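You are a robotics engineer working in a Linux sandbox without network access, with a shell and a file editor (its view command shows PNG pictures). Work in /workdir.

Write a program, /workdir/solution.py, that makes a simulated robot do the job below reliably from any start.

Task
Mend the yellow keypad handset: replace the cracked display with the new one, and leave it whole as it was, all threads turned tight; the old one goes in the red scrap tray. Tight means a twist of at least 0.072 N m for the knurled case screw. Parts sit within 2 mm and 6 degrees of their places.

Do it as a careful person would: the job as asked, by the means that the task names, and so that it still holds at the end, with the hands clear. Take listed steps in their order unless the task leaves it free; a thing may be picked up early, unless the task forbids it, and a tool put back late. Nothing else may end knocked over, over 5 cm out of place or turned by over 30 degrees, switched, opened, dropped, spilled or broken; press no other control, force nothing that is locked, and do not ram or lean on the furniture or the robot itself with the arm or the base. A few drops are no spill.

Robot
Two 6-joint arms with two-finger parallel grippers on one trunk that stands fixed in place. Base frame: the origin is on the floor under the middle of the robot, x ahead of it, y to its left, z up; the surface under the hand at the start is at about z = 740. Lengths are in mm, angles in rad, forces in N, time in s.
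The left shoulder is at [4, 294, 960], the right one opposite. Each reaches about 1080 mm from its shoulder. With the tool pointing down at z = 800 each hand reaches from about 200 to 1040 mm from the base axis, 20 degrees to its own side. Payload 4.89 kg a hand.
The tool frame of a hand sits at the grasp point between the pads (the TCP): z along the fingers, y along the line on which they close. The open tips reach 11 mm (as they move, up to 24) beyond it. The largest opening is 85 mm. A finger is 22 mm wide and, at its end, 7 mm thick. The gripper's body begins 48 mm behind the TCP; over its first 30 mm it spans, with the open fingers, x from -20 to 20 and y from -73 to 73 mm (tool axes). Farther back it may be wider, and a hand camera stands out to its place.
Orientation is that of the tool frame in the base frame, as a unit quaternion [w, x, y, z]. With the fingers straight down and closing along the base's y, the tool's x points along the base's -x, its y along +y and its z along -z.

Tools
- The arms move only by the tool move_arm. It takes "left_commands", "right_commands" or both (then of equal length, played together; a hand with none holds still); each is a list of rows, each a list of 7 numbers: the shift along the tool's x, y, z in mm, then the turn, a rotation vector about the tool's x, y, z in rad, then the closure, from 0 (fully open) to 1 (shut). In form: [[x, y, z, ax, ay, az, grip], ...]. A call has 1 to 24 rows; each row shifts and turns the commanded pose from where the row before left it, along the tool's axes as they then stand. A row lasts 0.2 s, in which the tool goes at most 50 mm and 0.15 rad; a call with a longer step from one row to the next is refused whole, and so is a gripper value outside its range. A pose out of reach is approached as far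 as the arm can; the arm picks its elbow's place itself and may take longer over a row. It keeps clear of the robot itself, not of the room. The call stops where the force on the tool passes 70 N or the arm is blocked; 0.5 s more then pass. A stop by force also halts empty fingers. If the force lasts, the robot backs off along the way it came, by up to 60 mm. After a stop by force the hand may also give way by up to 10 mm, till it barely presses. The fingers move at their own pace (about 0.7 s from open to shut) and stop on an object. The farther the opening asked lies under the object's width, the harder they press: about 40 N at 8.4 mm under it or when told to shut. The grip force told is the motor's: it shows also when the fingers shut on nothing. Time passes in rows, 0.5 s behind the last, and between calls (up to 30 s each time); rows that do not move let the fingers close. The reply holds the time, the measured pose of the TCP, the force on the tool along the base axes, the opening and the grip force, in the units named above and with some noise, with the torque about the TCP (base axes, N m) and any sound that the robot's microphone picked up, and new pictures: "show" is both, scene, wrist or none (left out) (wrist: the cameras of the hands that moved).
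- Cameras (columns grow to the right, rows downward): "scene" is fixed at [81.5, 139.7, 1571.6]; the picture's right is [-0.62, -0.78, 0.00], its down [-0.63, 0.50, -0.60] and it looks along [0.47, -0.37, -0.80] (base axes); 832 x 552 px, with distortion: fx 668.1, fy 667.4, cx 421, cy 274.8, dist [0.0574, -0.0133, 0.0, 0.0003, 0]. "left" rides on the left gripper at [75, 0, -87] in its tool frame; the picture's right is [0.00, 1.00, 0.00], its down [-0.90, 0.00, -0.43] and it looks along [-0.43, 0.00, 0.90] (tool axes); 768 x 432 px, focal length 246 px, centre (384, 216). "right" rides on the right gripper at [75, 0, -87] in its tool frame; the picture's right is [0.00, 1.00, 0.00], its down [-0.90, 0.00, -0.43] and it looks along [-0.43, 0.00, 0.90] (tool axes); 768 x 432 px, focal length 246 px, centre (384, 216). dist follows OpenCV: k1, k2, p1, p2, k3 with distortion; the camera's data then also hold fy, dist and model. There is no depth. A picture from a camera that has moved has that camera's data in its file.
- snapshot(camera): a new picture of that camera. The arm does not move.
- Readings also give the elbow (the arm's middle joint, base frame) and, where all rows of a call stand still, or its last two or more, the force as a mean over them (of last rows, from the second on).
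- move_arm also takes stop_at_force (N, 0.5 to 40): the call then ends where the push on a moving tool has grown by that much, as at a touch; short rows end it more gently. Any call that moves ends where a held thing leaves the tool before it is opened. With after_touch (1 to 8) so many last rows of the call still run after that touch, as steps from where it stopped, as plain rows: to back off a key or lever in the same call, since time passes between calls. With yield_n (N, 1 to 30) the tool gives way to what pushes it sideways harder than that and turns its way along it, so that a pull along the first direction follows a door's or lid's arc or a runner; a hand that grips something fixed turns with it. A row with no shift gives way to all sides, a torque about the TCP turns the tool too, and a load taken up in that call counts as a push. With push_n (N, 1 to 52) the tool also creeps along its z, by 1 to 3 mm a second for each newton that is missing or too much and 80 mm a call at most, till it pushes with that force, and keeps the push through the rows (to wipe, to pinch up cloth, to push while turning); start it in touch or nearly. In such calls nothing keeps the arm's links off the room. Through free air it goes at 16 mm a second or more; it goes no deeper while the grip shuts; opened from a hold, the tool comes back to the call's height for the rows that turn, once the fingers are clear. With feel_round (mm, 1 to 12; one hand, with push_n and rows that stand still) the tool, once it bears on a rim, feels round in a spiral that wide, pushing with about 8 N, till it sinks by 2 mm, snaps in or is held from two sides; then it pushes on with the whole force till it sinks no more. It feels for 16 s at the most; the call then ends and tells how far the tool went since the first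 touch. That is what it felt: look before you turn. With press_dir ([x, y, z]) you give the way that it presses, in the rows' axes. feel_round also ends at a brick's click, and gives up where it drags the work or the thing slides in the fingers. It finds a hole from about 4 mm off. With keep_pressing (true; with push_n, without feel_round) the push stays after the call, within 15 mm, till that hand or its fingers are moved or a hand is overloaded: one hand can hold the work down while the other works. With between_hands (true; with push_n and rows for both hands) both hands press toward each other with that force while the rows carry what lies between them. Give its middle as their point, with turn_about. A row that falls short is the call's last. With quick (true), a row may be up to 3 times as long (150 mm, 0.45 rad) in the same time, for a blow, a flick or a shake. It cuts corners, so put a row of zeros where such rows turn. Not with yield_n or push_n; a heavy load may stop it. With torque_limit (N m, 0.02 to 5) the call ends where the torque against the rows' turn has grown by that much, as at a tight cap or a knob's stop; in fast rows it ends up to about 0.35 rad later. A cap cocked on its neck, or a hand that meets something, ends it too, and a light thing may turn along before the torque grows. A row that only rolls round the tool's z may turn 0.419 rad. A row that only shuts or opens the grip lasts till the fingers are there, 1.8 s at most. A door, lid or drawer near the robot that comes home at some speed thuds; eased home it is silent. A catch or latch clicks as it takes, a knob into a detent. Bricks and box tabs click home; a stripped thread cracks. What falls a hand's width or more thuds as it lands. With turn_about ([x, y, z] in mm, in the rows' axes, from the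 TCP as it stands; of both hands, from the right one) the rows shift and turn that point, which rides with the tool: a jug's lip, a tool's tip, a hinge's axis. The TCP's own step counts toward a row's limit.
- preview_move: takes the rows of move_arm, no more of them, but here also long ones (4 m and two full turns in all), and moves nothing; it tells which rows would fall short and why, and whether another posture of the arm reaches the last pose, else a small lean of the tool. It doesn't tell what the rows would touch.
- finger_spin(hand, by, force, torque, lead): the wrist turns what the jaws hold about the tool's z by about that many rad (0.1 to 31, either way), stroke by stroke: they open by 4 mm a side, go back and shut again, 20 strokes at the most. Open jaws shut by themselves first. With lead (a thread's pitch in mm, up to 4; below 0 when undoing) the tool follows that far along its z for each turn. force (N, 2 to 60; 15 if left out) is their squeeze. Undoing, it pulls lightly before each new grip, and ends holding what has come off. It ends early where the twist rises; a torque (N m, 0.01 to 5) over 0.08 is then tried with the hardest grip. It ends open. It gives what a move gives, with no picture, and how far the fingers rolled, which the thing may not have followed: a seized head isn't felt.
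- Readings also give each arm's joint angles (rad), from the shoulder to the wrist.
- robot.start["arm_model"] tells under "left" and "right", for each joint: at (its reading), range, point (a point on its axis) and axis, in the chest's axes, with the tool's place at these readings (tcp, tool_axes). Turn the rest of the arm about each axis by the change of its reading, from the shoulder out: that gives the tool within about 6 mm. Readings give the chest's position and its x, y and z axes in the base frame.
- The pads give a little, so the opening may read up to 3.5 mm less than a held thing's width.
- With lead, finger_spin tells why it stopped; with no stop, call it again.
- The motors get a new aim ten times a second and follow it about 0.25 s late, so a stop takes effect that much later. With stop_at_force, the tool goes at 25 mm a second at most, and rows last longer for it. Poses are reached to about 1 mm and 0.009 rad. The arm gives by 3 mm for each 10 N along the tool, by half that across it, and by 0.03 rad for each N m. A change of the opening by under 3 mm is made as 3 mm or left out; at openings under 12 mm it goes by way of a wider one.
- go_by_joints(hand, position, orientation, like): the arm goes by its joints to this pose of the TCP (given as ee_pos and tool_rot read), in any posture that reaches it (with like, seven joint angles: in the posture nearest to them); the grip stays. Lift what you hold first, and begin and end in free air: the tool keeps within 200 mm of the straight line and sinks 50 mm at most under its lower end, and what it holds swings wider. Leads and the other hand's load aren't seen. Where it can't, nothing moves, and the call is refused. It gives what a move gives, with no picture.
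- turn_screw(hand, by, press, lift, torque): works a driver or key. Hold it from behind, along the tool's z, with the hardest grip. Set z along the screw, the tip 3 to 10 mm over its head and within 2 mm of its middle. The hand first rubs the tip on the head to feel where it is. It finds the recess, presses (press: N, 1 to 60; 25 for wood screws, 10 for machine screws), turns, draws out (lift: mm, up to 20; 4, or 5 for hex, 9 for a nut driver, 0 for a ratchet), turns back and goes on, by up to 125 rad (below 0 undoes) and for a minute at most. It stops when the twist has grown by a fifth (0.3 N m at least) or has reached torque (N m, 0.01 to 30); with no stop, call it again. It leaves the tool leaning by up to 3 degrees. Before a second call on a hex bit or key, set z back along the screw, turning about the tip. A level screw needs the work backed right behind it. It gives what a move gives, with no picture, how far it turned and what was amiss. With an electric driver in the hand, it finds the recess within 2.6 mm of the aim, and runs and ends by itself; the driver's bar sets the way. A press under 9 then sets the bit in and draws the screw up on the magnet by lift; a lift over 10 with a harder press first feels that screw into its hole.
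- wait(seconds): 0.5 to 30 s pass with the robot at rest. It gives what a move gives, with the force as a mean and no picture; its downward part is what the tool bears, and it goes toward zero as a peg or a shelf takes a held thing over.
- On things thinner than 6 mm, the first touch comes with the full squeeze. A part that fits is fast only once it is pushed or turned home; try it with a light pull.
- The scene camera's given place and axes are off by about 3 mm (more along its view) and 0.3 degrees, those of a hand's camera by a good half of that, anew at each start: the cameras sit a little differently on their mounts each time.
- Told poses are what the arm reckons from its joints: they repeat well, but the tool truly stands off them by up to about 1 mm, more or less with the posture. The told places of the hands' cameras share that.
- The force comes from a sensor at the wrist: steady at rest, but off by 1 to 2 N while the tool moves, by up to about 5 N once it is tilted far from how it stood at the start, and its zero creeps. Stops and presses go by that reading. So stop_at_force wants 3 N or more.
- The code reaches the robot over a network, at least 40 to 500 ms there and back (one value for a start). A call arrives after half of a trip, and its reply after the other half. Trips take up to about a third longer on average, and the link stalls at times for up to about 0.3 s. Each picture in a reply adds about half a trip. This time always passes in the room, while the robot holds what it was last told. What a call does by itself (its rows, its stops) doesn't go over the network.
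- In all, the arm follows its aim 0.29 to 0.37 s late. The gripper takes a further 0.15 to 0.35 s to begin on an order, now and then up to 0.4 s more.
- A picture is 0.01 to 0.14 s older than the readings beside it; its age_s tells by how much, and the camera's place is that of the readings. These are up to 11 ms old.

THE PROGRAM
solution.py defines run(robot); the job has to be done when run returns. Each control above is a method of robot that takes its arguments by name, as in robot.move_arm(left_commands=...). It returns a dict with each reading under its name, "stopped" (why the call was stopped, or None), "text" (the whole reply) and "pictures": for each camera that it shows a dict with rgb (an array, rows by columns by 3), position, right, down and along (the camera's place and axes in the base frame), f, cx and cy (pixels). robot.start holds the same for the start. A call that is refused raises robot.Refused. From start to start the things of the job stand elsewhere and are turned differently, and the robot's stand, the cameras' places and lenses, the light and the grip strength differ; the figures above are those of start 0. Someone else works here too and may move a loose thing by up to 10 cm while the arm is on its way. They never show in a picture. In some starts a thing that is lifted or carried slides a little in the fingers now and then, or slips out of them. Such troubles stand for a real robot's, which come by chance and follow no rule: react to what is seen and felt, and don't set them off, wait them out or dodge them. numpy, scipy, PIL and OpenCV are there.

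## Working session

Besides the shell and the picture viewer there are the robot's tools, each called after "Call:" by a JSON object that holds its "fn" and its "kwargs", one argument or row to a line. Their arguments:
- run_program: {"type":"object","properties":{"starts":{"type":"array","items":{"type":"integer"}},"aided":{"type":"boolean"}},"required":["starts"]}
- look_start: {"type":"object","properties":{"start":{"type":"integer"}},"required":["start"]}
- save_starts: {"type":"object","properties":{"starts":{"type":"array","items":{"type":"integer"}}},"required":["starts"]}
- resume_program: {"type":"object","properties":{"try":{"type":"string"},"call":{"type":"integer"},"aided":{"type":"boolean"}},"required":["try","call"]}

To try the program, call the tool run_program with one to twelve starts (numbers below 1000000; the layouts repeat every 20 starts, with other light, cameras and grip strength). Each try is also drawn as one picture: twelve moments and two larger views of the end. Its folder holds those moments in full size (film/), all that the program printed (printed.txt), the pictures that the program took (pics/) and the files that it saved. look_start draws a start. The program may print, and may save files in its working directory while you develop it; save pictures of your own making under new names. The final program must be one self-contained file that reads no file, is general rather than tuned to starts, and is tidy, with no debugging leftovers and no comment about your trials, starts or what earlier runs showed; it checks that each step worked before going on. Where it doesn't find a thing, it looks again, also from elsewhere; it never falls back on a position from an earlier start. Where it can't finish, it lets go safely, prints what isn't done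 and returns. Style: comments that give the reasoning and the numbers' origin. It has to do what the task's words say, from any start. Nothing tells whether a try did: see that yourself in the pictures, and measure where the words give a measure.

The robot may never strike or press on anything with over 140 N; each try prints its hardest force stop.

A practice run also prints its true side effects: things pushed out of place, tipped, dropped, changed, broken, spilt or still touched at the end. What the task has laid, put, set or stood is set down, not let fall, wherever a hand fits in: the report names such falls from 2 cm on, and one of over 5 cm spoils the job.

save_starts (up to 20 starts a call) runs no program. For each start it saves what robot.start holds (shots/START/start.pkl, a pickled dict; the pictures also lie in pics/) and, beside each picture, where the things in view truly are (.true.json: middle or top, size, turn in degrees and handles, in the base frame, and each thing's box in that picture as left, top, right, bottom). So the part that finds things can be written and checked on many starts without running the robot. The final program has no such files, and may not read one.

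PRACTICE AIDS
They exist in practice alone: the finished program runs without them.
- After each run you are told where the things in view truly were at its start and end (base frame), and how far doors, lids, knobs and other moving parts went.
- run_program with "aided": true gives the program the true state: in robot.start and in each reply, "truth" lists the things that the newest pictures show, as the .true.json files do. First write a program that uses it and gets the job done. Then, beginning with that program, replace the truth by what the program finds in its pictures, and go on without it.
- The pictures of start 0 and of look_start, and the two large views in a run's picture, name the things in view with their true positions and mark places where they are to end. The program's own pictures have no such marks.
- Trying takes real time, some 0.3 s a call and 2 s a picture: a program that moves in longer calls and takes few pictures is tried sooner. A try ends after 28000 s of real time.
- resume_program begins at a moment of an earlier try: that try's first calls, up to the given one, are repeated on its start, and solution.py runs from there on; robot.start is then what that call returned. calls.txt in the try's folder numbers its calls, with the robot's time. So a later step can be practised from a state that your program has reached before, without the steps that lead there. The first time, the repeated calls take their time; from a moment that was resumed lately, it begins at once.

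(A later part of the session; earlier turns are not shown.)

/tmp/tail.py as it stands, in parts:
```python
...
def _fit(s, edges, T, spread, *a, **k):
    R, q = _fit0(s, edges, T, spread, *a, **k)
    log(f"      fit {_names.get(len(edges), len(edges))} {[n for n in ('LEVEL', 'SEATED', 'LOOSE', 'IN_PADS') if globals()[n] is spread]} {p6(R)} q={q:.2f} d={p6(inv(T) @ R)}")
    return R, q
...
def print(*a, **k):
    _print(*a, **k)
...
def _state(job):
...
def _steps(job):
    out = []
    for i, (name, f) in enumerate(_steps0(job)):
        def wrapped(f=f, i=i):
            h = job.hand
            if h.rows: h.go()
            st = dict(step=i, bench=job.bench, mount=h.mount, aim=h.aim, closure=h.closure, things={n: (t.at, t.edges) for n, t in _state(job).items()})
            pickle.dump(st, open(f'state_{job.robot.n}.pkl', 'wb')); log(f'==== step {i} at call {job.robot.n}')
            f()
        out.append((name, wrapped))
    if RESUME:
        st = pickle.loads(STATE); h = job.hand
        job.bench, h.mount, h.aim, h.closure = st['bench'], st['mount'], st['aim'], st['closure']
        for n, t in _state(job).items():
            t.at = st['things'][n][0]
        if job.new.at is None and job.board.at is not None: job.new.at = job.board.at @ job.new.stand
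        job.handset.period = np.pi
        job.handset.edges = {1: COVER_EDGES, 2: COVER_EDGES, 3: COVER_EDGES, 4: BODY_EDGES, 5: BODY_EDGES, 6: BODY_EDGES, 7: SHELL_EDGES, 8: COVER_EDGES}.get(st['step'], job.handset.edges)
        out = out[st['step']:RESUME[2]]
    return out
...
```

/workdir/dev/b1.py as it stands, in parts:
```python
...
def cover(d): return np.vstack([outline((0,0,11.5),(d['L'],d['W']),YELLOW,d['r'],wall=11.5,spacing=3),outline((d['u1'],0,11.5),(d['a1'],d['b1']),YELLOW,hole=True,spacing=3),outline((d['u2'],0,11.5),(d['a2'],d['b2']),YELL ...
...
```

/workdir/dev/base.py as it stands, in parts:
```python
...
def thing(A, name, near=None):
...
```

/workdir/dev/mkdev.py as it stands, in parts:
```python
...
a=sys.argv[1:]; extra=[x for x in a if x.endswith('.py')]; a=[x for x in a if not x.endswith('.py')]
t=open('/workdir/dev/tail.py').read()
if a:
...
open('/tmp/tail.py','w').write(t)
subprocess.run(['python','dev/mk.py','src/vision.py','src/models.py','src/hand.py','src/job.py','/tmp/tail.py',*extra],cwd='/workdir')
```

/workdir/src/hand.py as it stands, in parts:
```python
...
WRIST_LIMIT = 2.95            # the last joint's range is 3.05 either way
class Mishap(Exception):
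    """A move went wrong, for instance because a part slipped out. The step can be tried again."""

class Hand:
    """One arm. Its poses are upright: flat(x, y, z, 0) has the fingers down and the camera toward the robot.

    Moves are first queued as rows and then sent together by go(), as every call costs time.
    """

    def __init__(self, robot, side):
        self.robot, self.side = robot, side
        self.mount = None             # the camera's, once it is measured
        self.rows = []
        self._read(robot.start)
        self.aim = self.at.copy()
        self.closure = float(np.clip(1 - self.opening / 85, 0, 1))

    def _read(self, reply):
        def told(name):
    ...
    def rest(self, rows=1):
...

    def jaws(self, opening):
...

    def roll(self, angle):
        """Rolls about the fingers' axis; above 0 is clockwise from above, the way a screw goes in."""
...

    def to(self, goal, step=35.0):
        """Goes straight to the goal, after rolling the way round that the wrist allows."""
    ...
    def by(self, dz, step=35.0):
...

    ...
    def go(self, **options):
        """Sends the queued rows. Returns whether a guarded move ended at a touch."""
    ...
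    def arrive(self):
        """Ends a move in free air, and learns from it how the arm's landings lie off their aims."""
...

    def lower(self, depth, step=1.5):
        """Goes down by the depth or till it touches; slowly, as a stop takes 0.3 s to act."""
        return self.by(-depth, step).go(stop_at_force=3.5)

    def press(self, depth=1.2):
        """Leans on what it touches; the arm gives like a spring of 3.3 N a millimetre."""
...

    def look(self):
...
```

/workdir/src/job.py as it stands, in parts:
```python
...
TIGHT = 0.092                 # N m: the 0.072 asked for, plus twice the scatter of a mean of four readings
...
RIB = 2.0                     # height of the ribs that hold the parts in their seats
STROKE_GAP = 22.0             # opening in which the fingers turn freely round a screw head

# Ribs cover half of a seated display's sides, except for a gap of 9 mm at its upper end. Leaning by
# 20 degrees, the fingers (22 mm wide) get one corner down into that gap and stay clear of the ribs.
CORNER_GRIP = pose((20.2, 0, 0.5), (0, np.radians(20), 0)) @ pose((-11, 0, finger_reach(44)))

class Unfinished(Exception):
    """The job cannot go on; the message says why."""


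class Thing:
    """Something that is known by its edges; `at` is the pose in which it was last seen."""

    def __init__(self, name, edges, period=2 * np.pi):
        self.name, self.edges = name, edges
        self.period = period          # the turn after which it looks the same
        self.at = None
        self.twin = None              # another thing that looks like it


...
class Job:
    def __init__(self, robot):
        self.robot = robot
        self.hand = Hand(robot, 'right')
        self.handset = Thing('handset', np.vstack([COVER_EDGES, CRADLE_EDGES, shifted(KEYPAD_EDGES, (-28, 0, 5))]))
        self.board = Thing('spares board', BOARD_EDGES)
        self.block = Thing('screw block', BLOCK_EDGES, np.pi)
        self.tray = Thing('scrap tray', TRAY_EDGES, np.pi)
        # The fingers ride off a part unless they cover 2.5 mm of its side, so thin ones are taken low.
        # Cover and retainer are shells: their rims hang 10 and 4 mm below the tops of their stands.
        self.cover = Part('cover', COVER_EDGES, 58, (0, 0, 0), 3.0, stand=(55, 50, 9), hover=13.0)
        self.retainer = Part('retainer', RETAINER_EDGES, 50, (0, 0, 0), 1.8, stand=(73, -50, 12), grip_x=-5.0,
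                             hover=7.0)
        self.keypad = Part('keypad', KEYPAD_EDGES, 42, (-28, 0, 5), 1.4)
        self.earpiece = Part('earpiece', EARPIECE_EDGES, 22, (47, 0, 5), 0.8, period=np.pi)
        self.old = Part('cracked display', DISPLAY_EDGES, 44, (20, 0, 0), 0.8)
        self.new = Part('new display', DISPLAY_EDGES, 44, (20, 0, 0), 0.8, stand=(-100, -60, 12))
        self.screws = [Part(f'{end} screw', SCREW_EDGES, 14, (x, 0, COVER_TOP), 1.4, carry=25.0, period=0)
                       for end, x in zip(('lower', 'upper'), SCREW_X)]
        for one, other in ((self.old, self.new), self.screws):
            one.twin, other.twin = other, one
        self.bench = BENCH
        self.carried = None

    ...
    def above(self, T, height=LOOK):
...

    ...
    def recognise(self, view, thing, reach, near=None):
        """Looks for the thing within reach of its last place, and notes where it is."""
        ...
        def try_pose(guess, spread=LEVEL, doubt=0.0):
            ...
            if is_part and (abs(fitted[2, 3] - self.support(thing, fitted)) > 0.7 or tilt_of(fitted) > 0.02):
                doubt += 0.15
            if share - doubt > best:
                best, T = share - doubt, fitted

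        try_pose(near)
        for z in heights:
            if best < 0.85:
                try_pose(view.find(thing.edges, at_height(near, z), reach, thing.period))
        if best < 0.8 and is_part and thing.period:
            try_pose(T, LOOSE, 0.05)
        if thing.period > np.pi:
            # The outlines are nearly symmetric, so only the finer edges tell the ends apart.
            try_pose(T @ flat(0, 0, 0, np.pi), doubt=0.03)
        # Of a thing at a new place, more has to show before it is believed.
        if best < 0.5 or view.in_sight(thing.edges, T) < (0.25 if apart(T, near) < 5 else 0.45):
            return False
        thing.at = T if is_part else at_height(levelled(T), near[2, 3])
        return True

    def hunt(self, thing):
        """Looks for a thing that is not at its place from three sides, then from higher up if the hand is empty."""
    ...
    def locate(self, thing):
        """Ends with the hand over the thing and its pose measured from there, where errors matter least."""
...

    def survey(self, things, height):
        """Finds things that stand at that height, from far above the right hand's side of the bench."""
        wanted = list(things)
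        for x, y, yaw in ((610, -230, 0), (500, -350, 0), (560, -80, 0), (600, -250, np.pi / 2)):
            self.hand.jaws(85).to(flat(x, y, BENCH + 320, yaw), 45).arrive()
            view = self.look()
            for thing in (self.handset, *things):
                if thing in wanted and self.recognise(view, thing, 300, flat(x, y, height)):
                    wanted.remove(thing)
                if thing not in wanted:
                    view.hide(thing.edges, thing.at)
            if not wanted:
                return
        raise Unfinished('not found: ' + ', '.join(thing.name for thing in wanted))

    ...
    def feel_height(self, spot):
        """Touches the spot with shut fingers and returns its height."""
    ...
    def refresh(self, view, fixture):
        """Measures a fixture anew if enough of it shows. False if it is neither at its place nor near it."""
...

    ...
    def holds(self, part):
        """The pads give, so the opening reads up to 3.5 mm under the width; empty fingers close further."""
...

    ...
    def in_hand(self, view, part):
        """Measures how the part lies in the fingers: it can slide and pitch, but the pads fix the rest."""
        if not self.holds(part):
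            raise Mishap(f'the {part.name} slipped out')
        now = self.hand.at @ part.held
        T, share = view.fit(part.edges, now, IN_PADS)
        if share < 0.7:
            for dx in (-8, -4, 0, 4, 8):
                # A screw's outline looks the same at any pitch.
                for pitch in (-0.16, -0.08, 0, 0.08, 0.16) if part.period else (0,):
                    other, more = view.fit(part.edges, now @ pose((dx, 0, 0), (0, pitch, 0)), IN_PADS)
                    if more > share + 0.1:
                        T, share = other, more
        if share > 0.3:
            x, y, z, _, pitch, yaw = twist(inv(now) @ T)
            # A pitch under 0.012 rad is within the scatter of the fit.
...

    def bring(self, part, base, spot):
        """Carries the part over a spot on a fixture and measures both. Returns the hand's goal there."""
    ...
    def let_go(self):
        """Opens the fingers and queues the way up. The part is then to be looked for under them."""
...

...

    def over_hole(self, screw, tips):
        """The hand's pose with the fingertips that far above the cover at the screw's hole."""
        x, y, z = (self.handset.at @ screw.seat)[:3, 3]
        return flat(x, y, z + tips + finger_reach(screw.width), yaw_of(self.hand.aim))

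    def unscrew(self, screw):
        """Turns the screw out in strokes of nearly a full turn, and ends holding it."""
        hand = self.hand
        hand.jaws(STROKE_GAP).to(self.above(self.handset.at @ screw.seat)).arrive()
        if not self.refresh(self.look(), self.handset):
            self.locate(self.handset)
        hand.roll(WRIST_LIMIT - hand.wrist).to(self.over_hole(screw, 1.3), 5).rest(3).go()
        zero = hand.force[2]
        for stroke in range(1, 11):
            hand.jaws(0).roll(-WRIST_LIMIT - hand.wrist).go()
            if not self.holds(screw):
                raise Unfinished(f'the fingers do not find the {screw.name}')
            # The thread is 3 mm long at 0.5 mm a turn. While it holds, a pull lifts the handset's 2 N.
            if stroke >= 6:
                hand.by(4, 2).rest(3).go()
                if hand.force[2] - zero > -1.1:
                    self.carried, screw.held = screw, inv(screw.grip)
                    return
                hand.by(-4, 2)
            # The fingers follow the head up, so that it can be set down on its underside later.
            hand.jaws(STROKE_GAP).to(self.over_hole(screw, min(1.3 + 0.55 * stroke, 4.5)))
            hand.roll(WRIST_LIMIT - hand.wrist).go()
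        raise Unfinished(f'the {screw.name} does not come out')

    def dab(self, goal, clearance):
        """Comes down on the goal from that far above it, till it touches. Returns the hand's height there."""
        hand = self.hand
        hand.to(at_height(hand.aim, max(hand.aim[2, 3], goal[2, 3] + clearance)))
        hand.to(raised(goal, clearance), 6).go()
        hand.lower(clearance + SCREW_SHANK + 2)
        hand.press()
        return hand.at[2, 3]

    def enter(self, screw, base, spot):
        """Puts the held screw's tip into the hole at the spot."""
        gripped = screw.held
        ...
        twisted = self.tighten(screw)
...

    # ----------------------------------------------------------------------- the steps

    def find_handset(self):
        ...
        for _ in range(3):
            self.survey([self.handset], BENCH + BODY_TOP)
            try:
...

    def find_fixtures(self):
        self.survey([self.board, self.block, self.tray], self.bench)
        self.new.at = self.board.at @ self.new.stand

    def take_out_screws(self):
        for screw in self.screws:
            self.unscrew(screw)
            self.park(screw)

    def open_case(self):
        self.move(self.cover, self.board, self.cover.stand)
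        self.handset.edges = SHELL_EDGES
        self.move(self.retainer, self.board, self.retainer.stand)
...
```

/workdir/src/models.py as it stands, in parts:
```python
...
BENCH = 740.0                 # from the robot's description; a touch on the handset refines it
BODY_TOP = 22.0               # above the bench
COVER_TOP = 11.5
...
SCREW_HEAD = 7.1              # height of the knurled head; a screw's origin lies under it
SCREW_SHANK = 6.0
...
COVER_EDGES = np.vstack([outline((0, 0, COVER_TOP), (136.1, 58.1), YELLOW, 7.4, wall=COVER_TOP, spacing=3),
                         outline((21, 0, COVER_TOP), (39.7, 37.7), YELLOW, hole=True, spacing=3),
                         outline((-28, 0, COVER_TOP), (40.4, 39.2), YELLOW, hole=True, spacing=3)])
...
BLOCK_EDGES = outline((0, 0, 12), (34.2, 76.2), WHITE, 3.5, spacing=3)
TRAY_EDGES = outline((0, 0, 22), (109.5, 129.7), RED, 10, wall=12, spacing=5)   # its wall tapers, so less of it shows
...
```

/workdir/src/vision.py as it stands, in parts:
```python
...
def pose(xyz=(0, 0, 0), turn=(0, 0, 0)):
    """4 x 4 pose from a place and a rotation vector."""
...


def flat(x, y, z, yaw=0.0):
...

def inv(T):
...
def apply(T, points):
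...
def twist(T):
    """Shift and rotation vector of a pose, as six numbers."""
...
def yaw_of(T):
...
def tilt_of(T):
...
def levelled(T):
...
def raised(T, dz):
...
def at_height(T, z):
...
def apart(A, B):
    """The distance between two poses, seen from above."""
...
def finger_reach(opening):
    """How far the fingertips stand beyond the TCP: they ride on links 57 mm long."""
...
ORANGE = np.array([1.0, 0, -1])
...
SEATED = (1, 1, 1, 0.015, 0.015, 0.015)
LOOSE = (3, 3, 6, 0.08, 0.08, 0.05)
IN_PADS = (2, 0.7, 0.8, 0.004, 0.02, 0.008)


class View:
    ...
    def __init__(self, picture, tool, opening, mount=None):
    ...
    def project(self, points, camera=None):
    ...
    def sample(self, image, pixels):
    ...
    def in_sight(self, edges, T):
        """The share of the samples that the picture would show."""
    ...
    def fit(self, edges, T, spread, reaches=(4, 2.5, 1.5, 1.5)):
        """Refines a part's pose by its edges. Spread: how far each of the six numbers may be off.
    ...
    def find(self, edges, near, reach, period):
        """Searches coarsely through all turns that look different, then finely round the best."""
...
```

```bash
cd /workdir && python - <<'E'
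def edit(p, pairs):
    s=open(p).read()
    for a,b in pairs:
        assert s.count(a)==1,(p,s.count(a),a)
        s=s.replace(a,b)
    open(p,'w').write(s)
edit('src/vision.py',[("IN_PADS = (2, 0.7, 0.8, 0.004, 0.02, 0.008)\n","IN_PADS = (2, 0.7, 0.8, 0.004, 0.02, 0.008)\nUPRIGHT = (2, 1, 0.01, 0.001, 0.001, 0.001)\n")])
edit('src/hand.py',[('''class Hand:
''','''class Unfinished(Exception):
    """The job cannot go on; the message says why."""


class Hand:
'''),
('''                self.aim = self.at.copy()
                raise Mishap(why or 'a pose is out of reach')
''','''                self.aim = self.at.copy()
                # Where the arm has run into something, another attempt would only do so again.
                raise (Mishap if not why or 'left the tool' in why else Unfinished)(why or 'a pose is out of reach')
'''),
('''    def lower(self''','''    def settle(self, goal):
        """Lands the fingertips within 0.35 mm of the goal, seen from above.

        The joints move in steps, which leave the tool up to 1 mm off. A lean too slight to matter
        makes them round differently, so leans along a spiral are tried till one lands well.
        """
        tips = flat(0, 0, -finger_reach(self.opening))
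        for k in range(12):
            lean = 0.0015 * np.sqrt(k) * np.array([np.cos(2.4 * k), np.sin(2.4 * k), 0])
            self.to(goal @ flat(0, 0, 3, 0.022)).to(goal @ tips @ pose(turn=lean) @ inv(tips)).arrive()
            if apart(self.at @ tips, goal @ tips) < 0.35 + 0.05 * max(k - 5, 0):
                return

    def lower(self''')])
edit('src/job.py',[
('''class Unfinished(Exception):
    """The job cannot go on; the message says why."""


''',''),
('''STROKE_GAP = 22.0             # opening in which the fingers turn freely round a screw head
''','''STROKE_GAP = 22.0             # opening in which the fingers turn freely round a screw head
THREAD = 2.8                  # a screw that its thread has just taken stands this much higher than a tight one
ACROSS = flat(0, 0, 0, -np.pi / 2)   # turned so, the fingers hide least of the handset from the camera
'''),
('''    def __init__(self, name, edges, period=2 * np.pi):
        self.name, self.edges = name, edges
        self.period = period          # the turn after which it looks the same
''','''    def __init__(self, name, edges, period=2 * np.pi, proof=0.6):
        self.name, self.edges = name, edges
        self.period = period          # the turn after which it looks the same
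        self.proof = proof            # share of its edges that must fit at a new place; more for plain shapes
'''),
('''                 period=2 * np.pi):
        super().__init__(name, edges, period)
''','''                 **looks):
        super().__init__(name, edges, **looks)
'''),
("self.block = Thing('screw block', BLOCK_EDGES, np.pi)","self.block = Thing('screw block', BLOCK_EDGES, np.pi, proof=0.8)"),
("self.tray = Thing('scrap tray', TRAY_EDGES, np.pi)","self.tray = Thing('scrap tray', TRAY_EDGES, np.pi, proof=0.5)"),
("1.4, carry=25.0, period=0)","1.4, carry=25.0, period=0, proof=0.8)"),
('''                try_pose(view.find(thing.edges, at_height(near, z), reach, thing.period))
''','''                try_pose(view.find(thing.edges, at_height(near, z), reach, thing.period), doubt=0.1 * (best > 0.55))
'''),
('''        if best < 0.5 or view.in_sight(thing.edges, T) < (0.25 if apart(T, near) < 5 else 0.45):
''','''        share, sight = (0.5, 0.25) if apart(T, near) < 5 else (thing.proof, 0.45)
        if best < share or view.in_sight(thing.edges, T) < sight:
'''),
('''    def survey(self, things, height):
        """Finds things that stand at that height, from far above the right hand's side of the bench."""
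        wanted = list(things)
        for x, y, yaw in ((610, -230, 0), (500, -350, 0), (560, -80, 0), (600, -250, np.pi / 2)):
            self.hand''','''    def survey(self, things, height, middle):
        """Finds things that stand at that height, from far above the middle and then from round it."""
        wanted = list(things)
        for dx, dy, yaw in ((0, 0, 0), (-100, -120, 0), (-50, 150, 0), (0, 0, np.pi / 2)):
            x, y = middle[0] + dx, middle[1] + dy
            self.hand'''),
("self.survey([self.handset], BENCH + BODY_TOP)","self.survey([self.handset], BENCH + BODY_TOP, (600, -240))   # the middle of the right hand's reach"),
("        self.survey([self.board, self.block, self.tray], self.bench)\n","        # The camera looks forward, so the hand stays a little short of the handset.\n        self.survey([self.board, self.block, self.tray], self.bench, self.handset.at[:2, 3] - (70, 0))\n"),
('''        now = self.hand.at @ part.held
        T, share = view.fit(part.edges, now, IN_PADS)
''','''        # A screw's outline looks the same at any pitch, and is too small to tell its height.
        now, spread = self.hand.at @ part.held, IN_PADS if part.period else UPRIGHT
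        T, share = view.fit(part.edges, now, spread)
'''),
('''                # A screw's outline looks the same at any pitch.
''',''),
("(0, pitch, 0)), IN_PADS)","(0, pitch, 0)), spread)"),
])
s=open('src/job.py').read()
a=s.index('    def over_hole(self'); b=s.index('    # ----------------------------------------------------------------------- the steps')
s=s[:a]+'''    def over_hole(self, screw, tips):
        """The hand's pose on the screw's axis, with the fingertips that far above the cover."""
        z = self.handset.at[2, 3] + COVER_TOP + tips + finger_reach(screw.width)
        return flat(*screw.at[:2, 3], z, yaw_of(self.hand.aim))

    def visit(self, screw):
        """Goes over the screw's hole in the handset and measures where that is."""
        for _ in range(4):
            screw.at = self.handset.at @ screw.seat
            self.hand.jaws(STROKE_GAP).to(self.above(screw.at @ ACROSS)).arrive()
            view, before = self.look(), screw.at
            if not self.refresh(view, self.handset):
                self.hunt(self.handset)
            screw.at = self.handset.at @ screw.seat
            if apart(screw.at, before) < 5:
                return view
        raise Unfinished('the handset is seen at another place each time')

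    def stands(self, screw, height):
        """Looks whether the screw stands upright in its hole, that far above its seat, and notes its axis."""
        T, share = self.visit(screw).fit(screw.edges, raised(screw.at, height), UPRIGHT)
        print('   stands', twist(inv(screw.at) @ T)[:3], share)
        if share < 0.6 or apart(T, screw.at) > 1.5:
            return False
        screw.at = T
        return True

    def unscrew(self, screw):
        """Turns the screw out in strokes of nearly a full turn, and ends holding it."""
        hand = self.hand
        self.visit(screw)
        hand.roll(WRIST_LIMIT - hand.wrist).to(self.over_hole(screw, 1.3), 5).rest(3).go()
        zero = hand.force[2]
        for stroke in range(1, 11):
            hand.jaws(0).roll(-WRIST_LIMIT - hand.wrist).go()
            if not self.holds(screw):
                raise Unfinished(f'the fingers do not find the {screw.name}')
            # The thread is 3 mm long at 0.5 mm a turn. While it holds, a pull lifts the handset's 2 N.
            if stroke >= 6:
                hand.by(4, 2).rest(3).go()
                if hand.force[2] - zero > -1.1:
                    self.carried, screw.held = screw, inv(screw.grip)
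                    return
                hand.by(-4, 2)
            # The fingers follow the head up, so that it can be set down on its underside later.
            hand.jaws(STROKE_GAP).to(self.over_hole(screw, min(1.3 + 0.55 * stroke, 4.5)))
            hand.roll(WRIST_LIMIT - hand.wrist).go()
        raise Unfinished(f'the {screw.name} does not come out')

    def dab(self, goal, clearance):
        """Comes down on the goal from that far above it, till it touches. Returns the hand's height there."""
        hand = self.hand
        hand.to(at_height(hand.aim, max(hand.aim[2, 3], goal[2, 3] + clearance)))
        hand.to(raised(goal, clearance), 6).go()
        hand.lower(clearance + SCREW_SHANK + 2)
        hand.press()
        return hand.at[2, 3]

    def enter_block(self, screw, spot):
        """Puts the held screw's tip into the block's hole at the spot."""
        block, gripped = self.block, screw.held
        self.bring(screw, block, spot)
        # A picture cannot tell a slide downward from one sideways; a touch beside the hole can.
        on_hole = raised(block.at @ spot, SCREW_SHANK)
        surface = self.dab(on_hole @ flat(0, 7, 0) @ inv(gripped), 5)
        seen, screw.held = screw.held, at_height(gripped, on_hole[2, 3] - surface)
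        print('   enter', twist(gripped)[:3], twist(seen)[:3], twist(screw.held)[:3])
        if apart(seen, gripped) > 1.4 or abs(screw.held[2, 3] - gripped[2, 3]) > 1.4:
            self.bring(screw, block, spot)
        # The hole takes a tip that is 0.5 mm off. A screw that has tipped in the pads points along them.
        along = [(sign * dx, 0) for dx in (1.6, 2.4, 3.2) for sign in (1, -1)]
        for dx, dy in [(0, 0), (0.8, 0), (-0.8, 0), (0, 0.8), (0, -0.8), *along]:
            goal = at_height(block.at @ spot @ flat(dx, dy, 0) @ inv(screw.held), surface)
            if self.dab(goal, 3) < surface - 1.5:
                return
        raise Mishap(f'the {screw.name} does not find its hole')

    def park(self, screw):
        """Stands the held screw in its hole in the block."""
        spot = flat(0, 20 * np.sign(screw.seat[0, 3]), 12)
        for _ in range(3):
            try:
                self.enter_block(screw, spot)
                break
            except Mishap as mishap:
                print(f'{screw.name}: {mishap}')
                if not self.holds(screw):
                    break
        self.let_go()
        screw.at = self.block.at @ spot
        self.hand.to(self.above(screw.at)).arrive()
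        if not self.recognise(self.look(), screw, 10) or apart(screw.at, self.block.at @ spot) > 2.5:
            raise Unfinished(f'the {screw.name} is not in the block')

    def take_screw(self, screw):
        """Grips the screw crosswise first, which centres it between the pads in both directions."""
        hand = self.hand
        hand.jaws(STROKE_GAP)
        # The block is loose, and takes the screws along if it is moved.
        in_block = inv(self.block.at) @ screw.at
        self.locate(self.block)
        screw.at = self.block.at @ in_block
        self.locate(screw)
        goal = levelled(screw.at) @ screw.grip
        hand.to(raised(goal, 8)).roll(np.pi / 2).go()
        if hand.lower(8, 2.7):
            raise Mishap(f'the fingers met something beside the {screw.name}')
        hand.jaws(0).jaws(STROKE_GAP).roll(-np.pi / 2).jaws(0).go()
        if not self.holds(screw):
            raise Mishap(f'the fingers missed the {screw.name}')
        self.carried, screw.held = screw, flat(0, 0, screw.at[2, 3] - hand.at[2, 3])
        hand.by(8, 4)

    def insert(self, screw):
        """Lets the held screw slide from the pads into its hole, with its tip right over the hole's mouth.

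        If it were still gripped when the thread takes it, it would jerk the light handset into line,
        and the loose parts inside would jump their ribs.
        """
        goal = self.bring(screw, self.handset, raised(screw.seat, SCREW_SHANK + 0.3) @ ACROSS)
        print('   insert', twist(screw.held)[:3])
        if np.hypot(*screw.held[:2, 3]) > 0.9:
            raise Mishap(f'the {screw.name} has slid in the fingers')
        self.hand.settle(goal)
        self.let_go()

    def set_upright(self, screw):
        """Closes the fingers crosswise on a screw that leans in its hole."""
        hand = self.hand
        hand.jaws(32).to(self.over_hole(screw, 12)).go()
        if not hand.lower(10.5):
            for _ in range(3):
                hand.jaws(screw.width - 1).jaws(32).roll(-np.pi / 2)
        hand.to(self.above(hand.aim), 10)

    def tighten(self, screw, slack):
        """Turns the screw in till it is tight, the first slack rad of that in long strokes."""
        hand = self.hand
        idle, twists = [], []
        turned = twisted = 0.0
        while turned < slack + 19 and twisted < TIGHT:
            if not idle or hand.wrist > WRIST_LIMIT - 0.3:
                hand.jaws(STROKE_GAP).roll(-WRIST_LIMIT - hand.wrist).to(self.over_hole(screw, 2.5), 5).rest().go()
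                idle.append(hand.torque)
                # The fingers go down 1.2 mm, more than a stroke takes, so they never pull on the thread.
                hand.jaws(0).by(-1.2)
            # Near the end the twist is read after each short turn, at once, as it fades when the fingers
            # rest. They slip at 0.12 N m, which spares the thread.
            step = min(max(slack - turned, 0.35), WRIST_LIMIT - hand.wrist)
            hand.roll(step).go()
            turned += step
            if not self.holds(screw):
                raise Unfinished(f'the fingers lost the {screw.name}')
            twists.append(hand.torque)
            twisted = np.sum(twists[-4:]) / 4 - np.mean(idle)
        hand.jaws(STROKE_GAP).to(self.above(hand.aim), 10)
        print(f'{screw.name}: twist {twisted:.3f} N m after {turned:.1f} rad')
        if twisted < TIGHT:
            raise Unfinished(f'the {screw.name} does not get tight')

    def fasten(self, screw):
        for _ in range(4):
            try:
                self.take_screw(screw)
                self.insert(screw)
                break
            except Mishap as mishap:
                print(f'{screw.name}: {mishap}')
                if self.carried and self.holds(screw):
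                    self.park(screw)
                else:
                    self.let_go()
        else:
            raise Unfinished(f'the {screw.name} would not go into its hole')
        for _ in range(3):
            if self.stands(screw, THREAD):
                # The head seats after 30 rad or more.
                return self.tighten(screw, 29)
            print(f'{screw.name}: it does not stand in its hole')
            self.set_upright(screw)
        raise Unfinished(f'the {screw.name} is not in its hole')

    def is_home(self, screw):
        """Feels whether the head is as low as it was before the repair."""
        head = self.handset.at @ screw.seat @ flat(0, 0, SCREW_HEAD) @ ACROSS
        proud = self.feel_height(head) - head[2, 3]
        print(f'{screw.name}: head {proud:+.1f} mm against before')
        return proud < 1.0

    def lies_right(self):
        """Looks down into the closed handset: is the cover flat, and the display still between its ribs?"""
        hand, handset = self.hand, self.handset
        # This puts the camera over the window's upper end, from where it sees under the lower edge.
        hand.to(self.above(handset.at @ flat(48, -70, 0) @ ACROSS)).arrive()
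        view = self.look()
        T, share = view.fit(COVER_EDGES, handset.at, SEATED)

        def orange(ys):
            strips = [[(x, y, 4) for y in ys] for x in np.arange(1.0, 4.1, 0.5)]
            return np.mean(view.sample(view.rgb, view.project(apply(T, strips))) @ ORANGE, 1)

        # A seated display's tab is hidden by the retainer; it shows once the display is 1 mm out.
        tab = orange(np.arange(-7, 8)) - orange([-15, -14, -13, -12, 12, 13, 14, 15])
        print('   lies', twist(inv(handset.at) @ T)[:3], twist(T)[3:] * 1000, share, tab)
        return tilt_of(T) < 0.012 and tab.max() < 0.08

'''+s[b:]
s=s.replace('''        for screw in self.screws:
            self.fasten(screw)
''','''        for screw in self.screws:
            self.fasten(screw)
            print(self.is_home(screw), self.lies_right())
        # The second screw may have drawn the cover down a little further under the first.
        self.stands(self.screws[0], 0)
        self.tighten(self.screws[0], 0)
''')
open('src/job.py','w').write(s)
t=open('dev/tail.py').read()
t=t.replace("('LEVEL', 'SEATED', 'LOOSE', 'IN_PADS')","('LEVEL', 'SEATED', 'LOOSE', 'IN_PADS', 'UPRIGHT')")
t=t.replace("        for n, t in _state(job).items():\n            t.at","        if h.mount is not None and np.linalg.norm(h.mount[:3, 3]) < 20:\n            h.mount = pose(Rotation.from_rotvec((-0.3487, -0.3485, 1.5423)).as_matrix().T @ np.array([75, 0, -88.0])) @ h.mount\n        for n, t in _state(job).items():\n            t.at")
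open('dev/tail.py','w').write(t)
E
python dev/mkdev.py 026_start34 142 && python -c "import ast;ast.parse(open('/workdir/solution.py').read())"
```

```text
(no output)
```

Call:
{"fn": "resume_program", "kwargs": {
  "try": "026_start34",
  "call": 142,
  "aided": true
}}

```text
start 34: the program ran to its end; ended at 498 s after 84 calls; force stops 0; side effects: none; picture: runs/043_start34/film.png
truly, at the start (base frame, mm): new display middle [611.0, -93.0, 754.0], turned -95.0 degrees; display retainer middle [735.0, -210.0, 765.0], turned -90.0 degrees; keypad middle [707.0, -210.0, 771.0], turned -90.0 degrees; yellow front cover middle [735.0, -210.0, 768.0], turned -90.0 degrees; knurled case screw middle [674.0, -210.0, 774.0], turned -90.0 degrees; knurled case screw middle [796.0, -210.0, 774.0], turned -90.0 degrees; cracked display middle [755.0, -210.0, 764.0], turned -90.0 degrees; red scrap tray top [775.0, -390.0, 744.0], turned -90.0 degrees; processor shield middle [615.0, 159.0, 754.0], turned -90.0 degrees; vibration motor middle [615.0, 211.0, 755.0], turned -90.0 degrees; zoom camera middle [670.0, 159.0, 754.0], turned -90.0 degrees; wide camera middle [670.0, 211.0, 754.0], turned -90.0 degrees; charging port module middle [615.0, 263.0, 755.0], turned -90.0 degrees; sim holder middle [670.0, 263.0, 754.0], turned -90.0 degrees; lens ring middle [725.0, 211.0, 754.0], turned -90.0 degrees; screw block middle [635.0, -360.0, 746.0], turned -90.0 degrees
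truly, at the end (base frame, mm): new display middle [755.0, -210.0, 764.0], turned -90.0 degrees; display retainer middle [735.0, -210.0, 765.0], turned -90.0 degrees; keypad middle [707.0, -210.0, 771.0], turned -90.0 degrees; yellow front cover middle [735.0, -210.0, 768.0], turned -90.0 degrees; knurled case screw middle [674.0, -210.0, 774.0], turned -148.0 degrees; knurled case screw middle [796.0, -210.0, 774.0], turned -131.0 degrees; cracked display middle [775.0, -390.0, 746.0], turned -90.0 degrees; red scrap tray top [775.0, -390.0, 744.0], turned -90.0 degrees; handset body middle [735.0, -210.0, 762.0], turned -90.0 degrees; screw block middle [635.0, -359.0, 746.0], turned -90.0 degrees; spares board middle [715.0, -42.0, 749.0], turned -95.0 degrees; red scrap tray middle [775.0, -390.0, 751.0], turned -90.0 degrees; repair leaflet middle [990.0, -157.0, 873.0], turned -92.0 degrees; speaker module middle [615.0, 315.0, 755.0], turned -90.0 degrees; charging port module middle [615.0, 263.0, 755.0], turned -90.0 degrees; vibration motor middle [615.0, 211.0, 755.0], turned -90.0 degrees
   insert [  0.07   0.03 -25.45]
   stands [ 0.65 -0.09  2.8 ] 0.609375
lower screw: twist 0.096 N m after 32.2 rad
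lower screw: head -0.0 mm against before
   lies [ 0.36 -0.45  0.04] [-0.78  2.43  1.01] 0.9695652173913043 [-0.01 -0.01 -0.01 -0.01 -0.   -0.    0.01]
True True
   insert [ -0.12   0.13 -25.64]
   stands [ 0.48 -0.11  2.8 ] 0.84375
upper screw: twist 0.092 N m after 31.8 rad
upper screw: head -0.3 mm against before
   lies [ 0.05  0.37 -0.09] [ 0.05  2.63 -4.58] 0.9565217391304348 [-0.01 -0.01 -0.01 -0.01 -0.01  0.    0.  ]
True True
   stands [ 0.68  0.19 -0.  ] 0.828125
lower screw: twist 0.105 N m after 1.4 rad
done: turn the case screws tight
```

```bash
cd /workdir; ls; wc -l src/*.py dev/*.py; cat src/hand.py
```

```text
debug.txt
dev
pics
runs
shots
solution.py
src
src_bak_019
src_bak_025
src_bak_034
start0
   136 src/hand.py
   619 src/job.py
    41 src/models.py
   327 src/vision.py
    27 dev/b1.py
    14 dev/b2.py
    17 dev/b3.py
     9 dev/b4.py
    18 dev/b5.py
    91 dev/base.py
    36 dev/bundle.py
    60 dev/data.py
    18 dev/e1.py
    16 dev/e2.py
    20 dev/e3.py
     9 dev/e4.py
    28 dev/e5.py
    46 dev/e6.py
    37 dev/e7.py
   121 dev/e8.py
     8 dev/mk.py
     9 dev/mkdev.py
     4 dev/mkx.py
    19 dev/mont.py
    12 dev/t1.py
    72 dev/tail.py
    35 dev/vis.py
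    21 dev/x1.py
    20 dev/x_bias.py
     6 dev/x_reach.py
    55 dev/x_tight.py
     8 dev/xh.py
  1959 total
from vision import *

# --------------------------------------------------------------------------- the arm

FLIP = np.diag([-1.0, 1, -1, 1])
WRIST_LIMIT = 2.95            # the last joint's range is 3.05 either way


class Mishap(Exception):
    """A move went wrong, for instance because a part slipped out. The step can be tried again."""


class Unfinished(Exception):
    """The job cannot go on; the message says why."""


class Hand:
    """One arm. Its poses are upright: flat(x, y, z, 0) has the fingers down and the camera toward the robot.

    Moves are first queued as rows and then sent together by go(), as every call costs time.
    """

    def __init__(self, robot, side):
        self.robot, self.side = robot, side
        self.mount = None             # the camera's, once it is measured
        self.rows = []
        self._read(robot.start)
        self.aim = self.at.copy()
        self.closure = float(np.clip(1 - self.opening / 85, 0, 1))

    def _read(self, reply):
        def told(name):
            return reply[f'{self.side}_{name}']
        w, x, y, z = told('tool_rot')
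        self.at = pose(told('ee_pos'), Rotation.from_quat([x, y, z, w]).as_rotvec()) @ FLIP
        self.opening = told('width')
        self.force = np.array(reply.get(f'{self.side}_mean force', told('force')))
        self.torque = told('ft_torque')[2]
        self.wrist = told('joint angles')[6]

    def _row(self, shift=(0, 0, 0), turn=(0, 0, 0)):
        """Queues one row in the upright axes, rounded as the arm will round it."""
        shift, turn = np.round(shift, 1), np.round(turn, 3)
        self.aim = self.aim @ pose(shift, turn)
        self.wrist -= turn[2]
        self.rows.append([*map(float, FLIP[:3, :3] @ shift), *map(float, FLIP[:3, :3] @ turn), self.closure])

    def rest(self, rows=1):
        for _ in range(rows):
            self._row()
        return self

    def jaws(self, opening):
        self.closure = float(np.clip(1 - opening / 85, 0, 1))
        return self.rest()

    def roll(self, angle):
        """Rolls about the fingers' axis; above 0 is clockwise from above, the way a screw goes in."""
        count = int(np.ceil(abs(angle) / 0.417))
        for step in np.diff(np.round(np.linspace(0, angle, count + 1), 3)):
            self._row(turn=(0, 0, -step))
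        return self

    def to(self, goal, step=35.0):
        """Goes straight to the goal, after rolling the way round that the wrist allows."""
        roll = -wrap(yaw_of(goal) - yaw_of(self.aim))
        if abs(self.wrist + roll) > WRIST_LIMIT + 0.05:
            roll -= np.sign(roll) * 2 * np.pi
        if abs(roll) > 0.3:
            self.roll(roll)
        start = self.aim
        change = twist(inv(start) @ goal)
        count = int(max(1, np.ceil(np.linalg.norm(change[:3]) / step), np.ceil(np.linalg.norm(change[3:]) / 0.12)))
        for share in np.arange(1, count + 1) / count:
            row = twist(inv(self.aim) @ start @ pose(share * change[:3], share * change[3:]))
            self._row(row[:3], row[3:])
        return self

    def by(self, dz, step=35.0):
        return self.to(raised(self.aim, dz), step)

    def align(self, goal):
        """Goes to a goal close by. The arm ignores turns under 0.009 rad, so it swings wider and back."""
        return self.to(goal @ flat(0, 0, 0, 0.022)).to(goal)

    def go(self, **options):
        """Sends the queued rows. Returns whether a guarded move ended at a touch."""
        rows, self.rows = self.rows, []
        for first in range(0, len(rows), 24):
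            reply = self.robot.move_arm(**{f'{self.side}_commands': rows[first:first + 24]}, show='none', **options)
            self._read(reply)
            why = reply['stopped']
            if why and 'stop_at_force' in options and 'as was asked' in why:
                self.aim = at_height(self.aim, self.at[2, 3])
                return True
            if why or 'out of reach' in reply['text']:
                self.aim = self.at.copy()
                # Where the arm has run into something, another attempt would only do so again.
                raise (Mishap if not why or 'left the tool' in why else Unfinished)(why or 'a pose is out of reach')
        return False

    def arrive(self):
        """Ends a move in free air, and learns from it how the arm's landings lie off their aims."""
        turned = any(np.linalg.norm(row[3:6]) > 0.015 for row in self.rows)
        self.rest().go()
        miss = twist(inv(self.aim) @ self.at)
        if np.linalg.norm(miss[:3]) > 5:
            self.aim = self.at.copy()
            raise Mishap('the arm fell short of its goal')
        # Each landing scatters by 0.25 mm on its own, so only a part of the miss is taken over.
        self.aim = self.aim @ pose(0.3 * miss[:3], 0.3 * turned * miss[3:])

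    def settle(self, goal):
        """Lands the fingertips within 0.35 mm of the goal, seen from above.

        The joints move in steps, which leave the tool up to 1 mm off. A lean too slight to matter
        makes them round differently, so leans along a spiral are tried till one lands well.
        """
        tips = flat(0, 0, -finger_reach(self.opening))
        for k in range(12):
            lean = 0.0015 * np.sqrt(k) * np.array([np.cos(2.4 * k), np.sin(2.4 * k), 0])
            self.to(goal @ flat(0, 0, 3, 0.022)).to(goal @ tips @ pose(turn=lean) @ inv(tips)).arrive()
            if apart(self.at @ tips, goal @ tips) < 0.35 + 0.05 * max(k - 5, 0):
                return

    def lower(self, depth, step=1.5):
        """Goes down by the depth or till it touches; slowly, as a stop takes 0.3 s to act."""
        return self.by(-depth, step).go(stop_at_force=3.5)

    def press(self, depth=1.2):
        """Leans on what it touches; the arm gives like a spring of 3.3 N a millimetre."""
        self.to(at_height(self.aim, self.at[2, 3] - depth)).rest(2).go()

    def look(self):
        picture = self.robot.snapshot(camera=self.side)['pictures'][self.side]
        return View(picture, self.at @ FLIP, self.opening, self.mount)
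```

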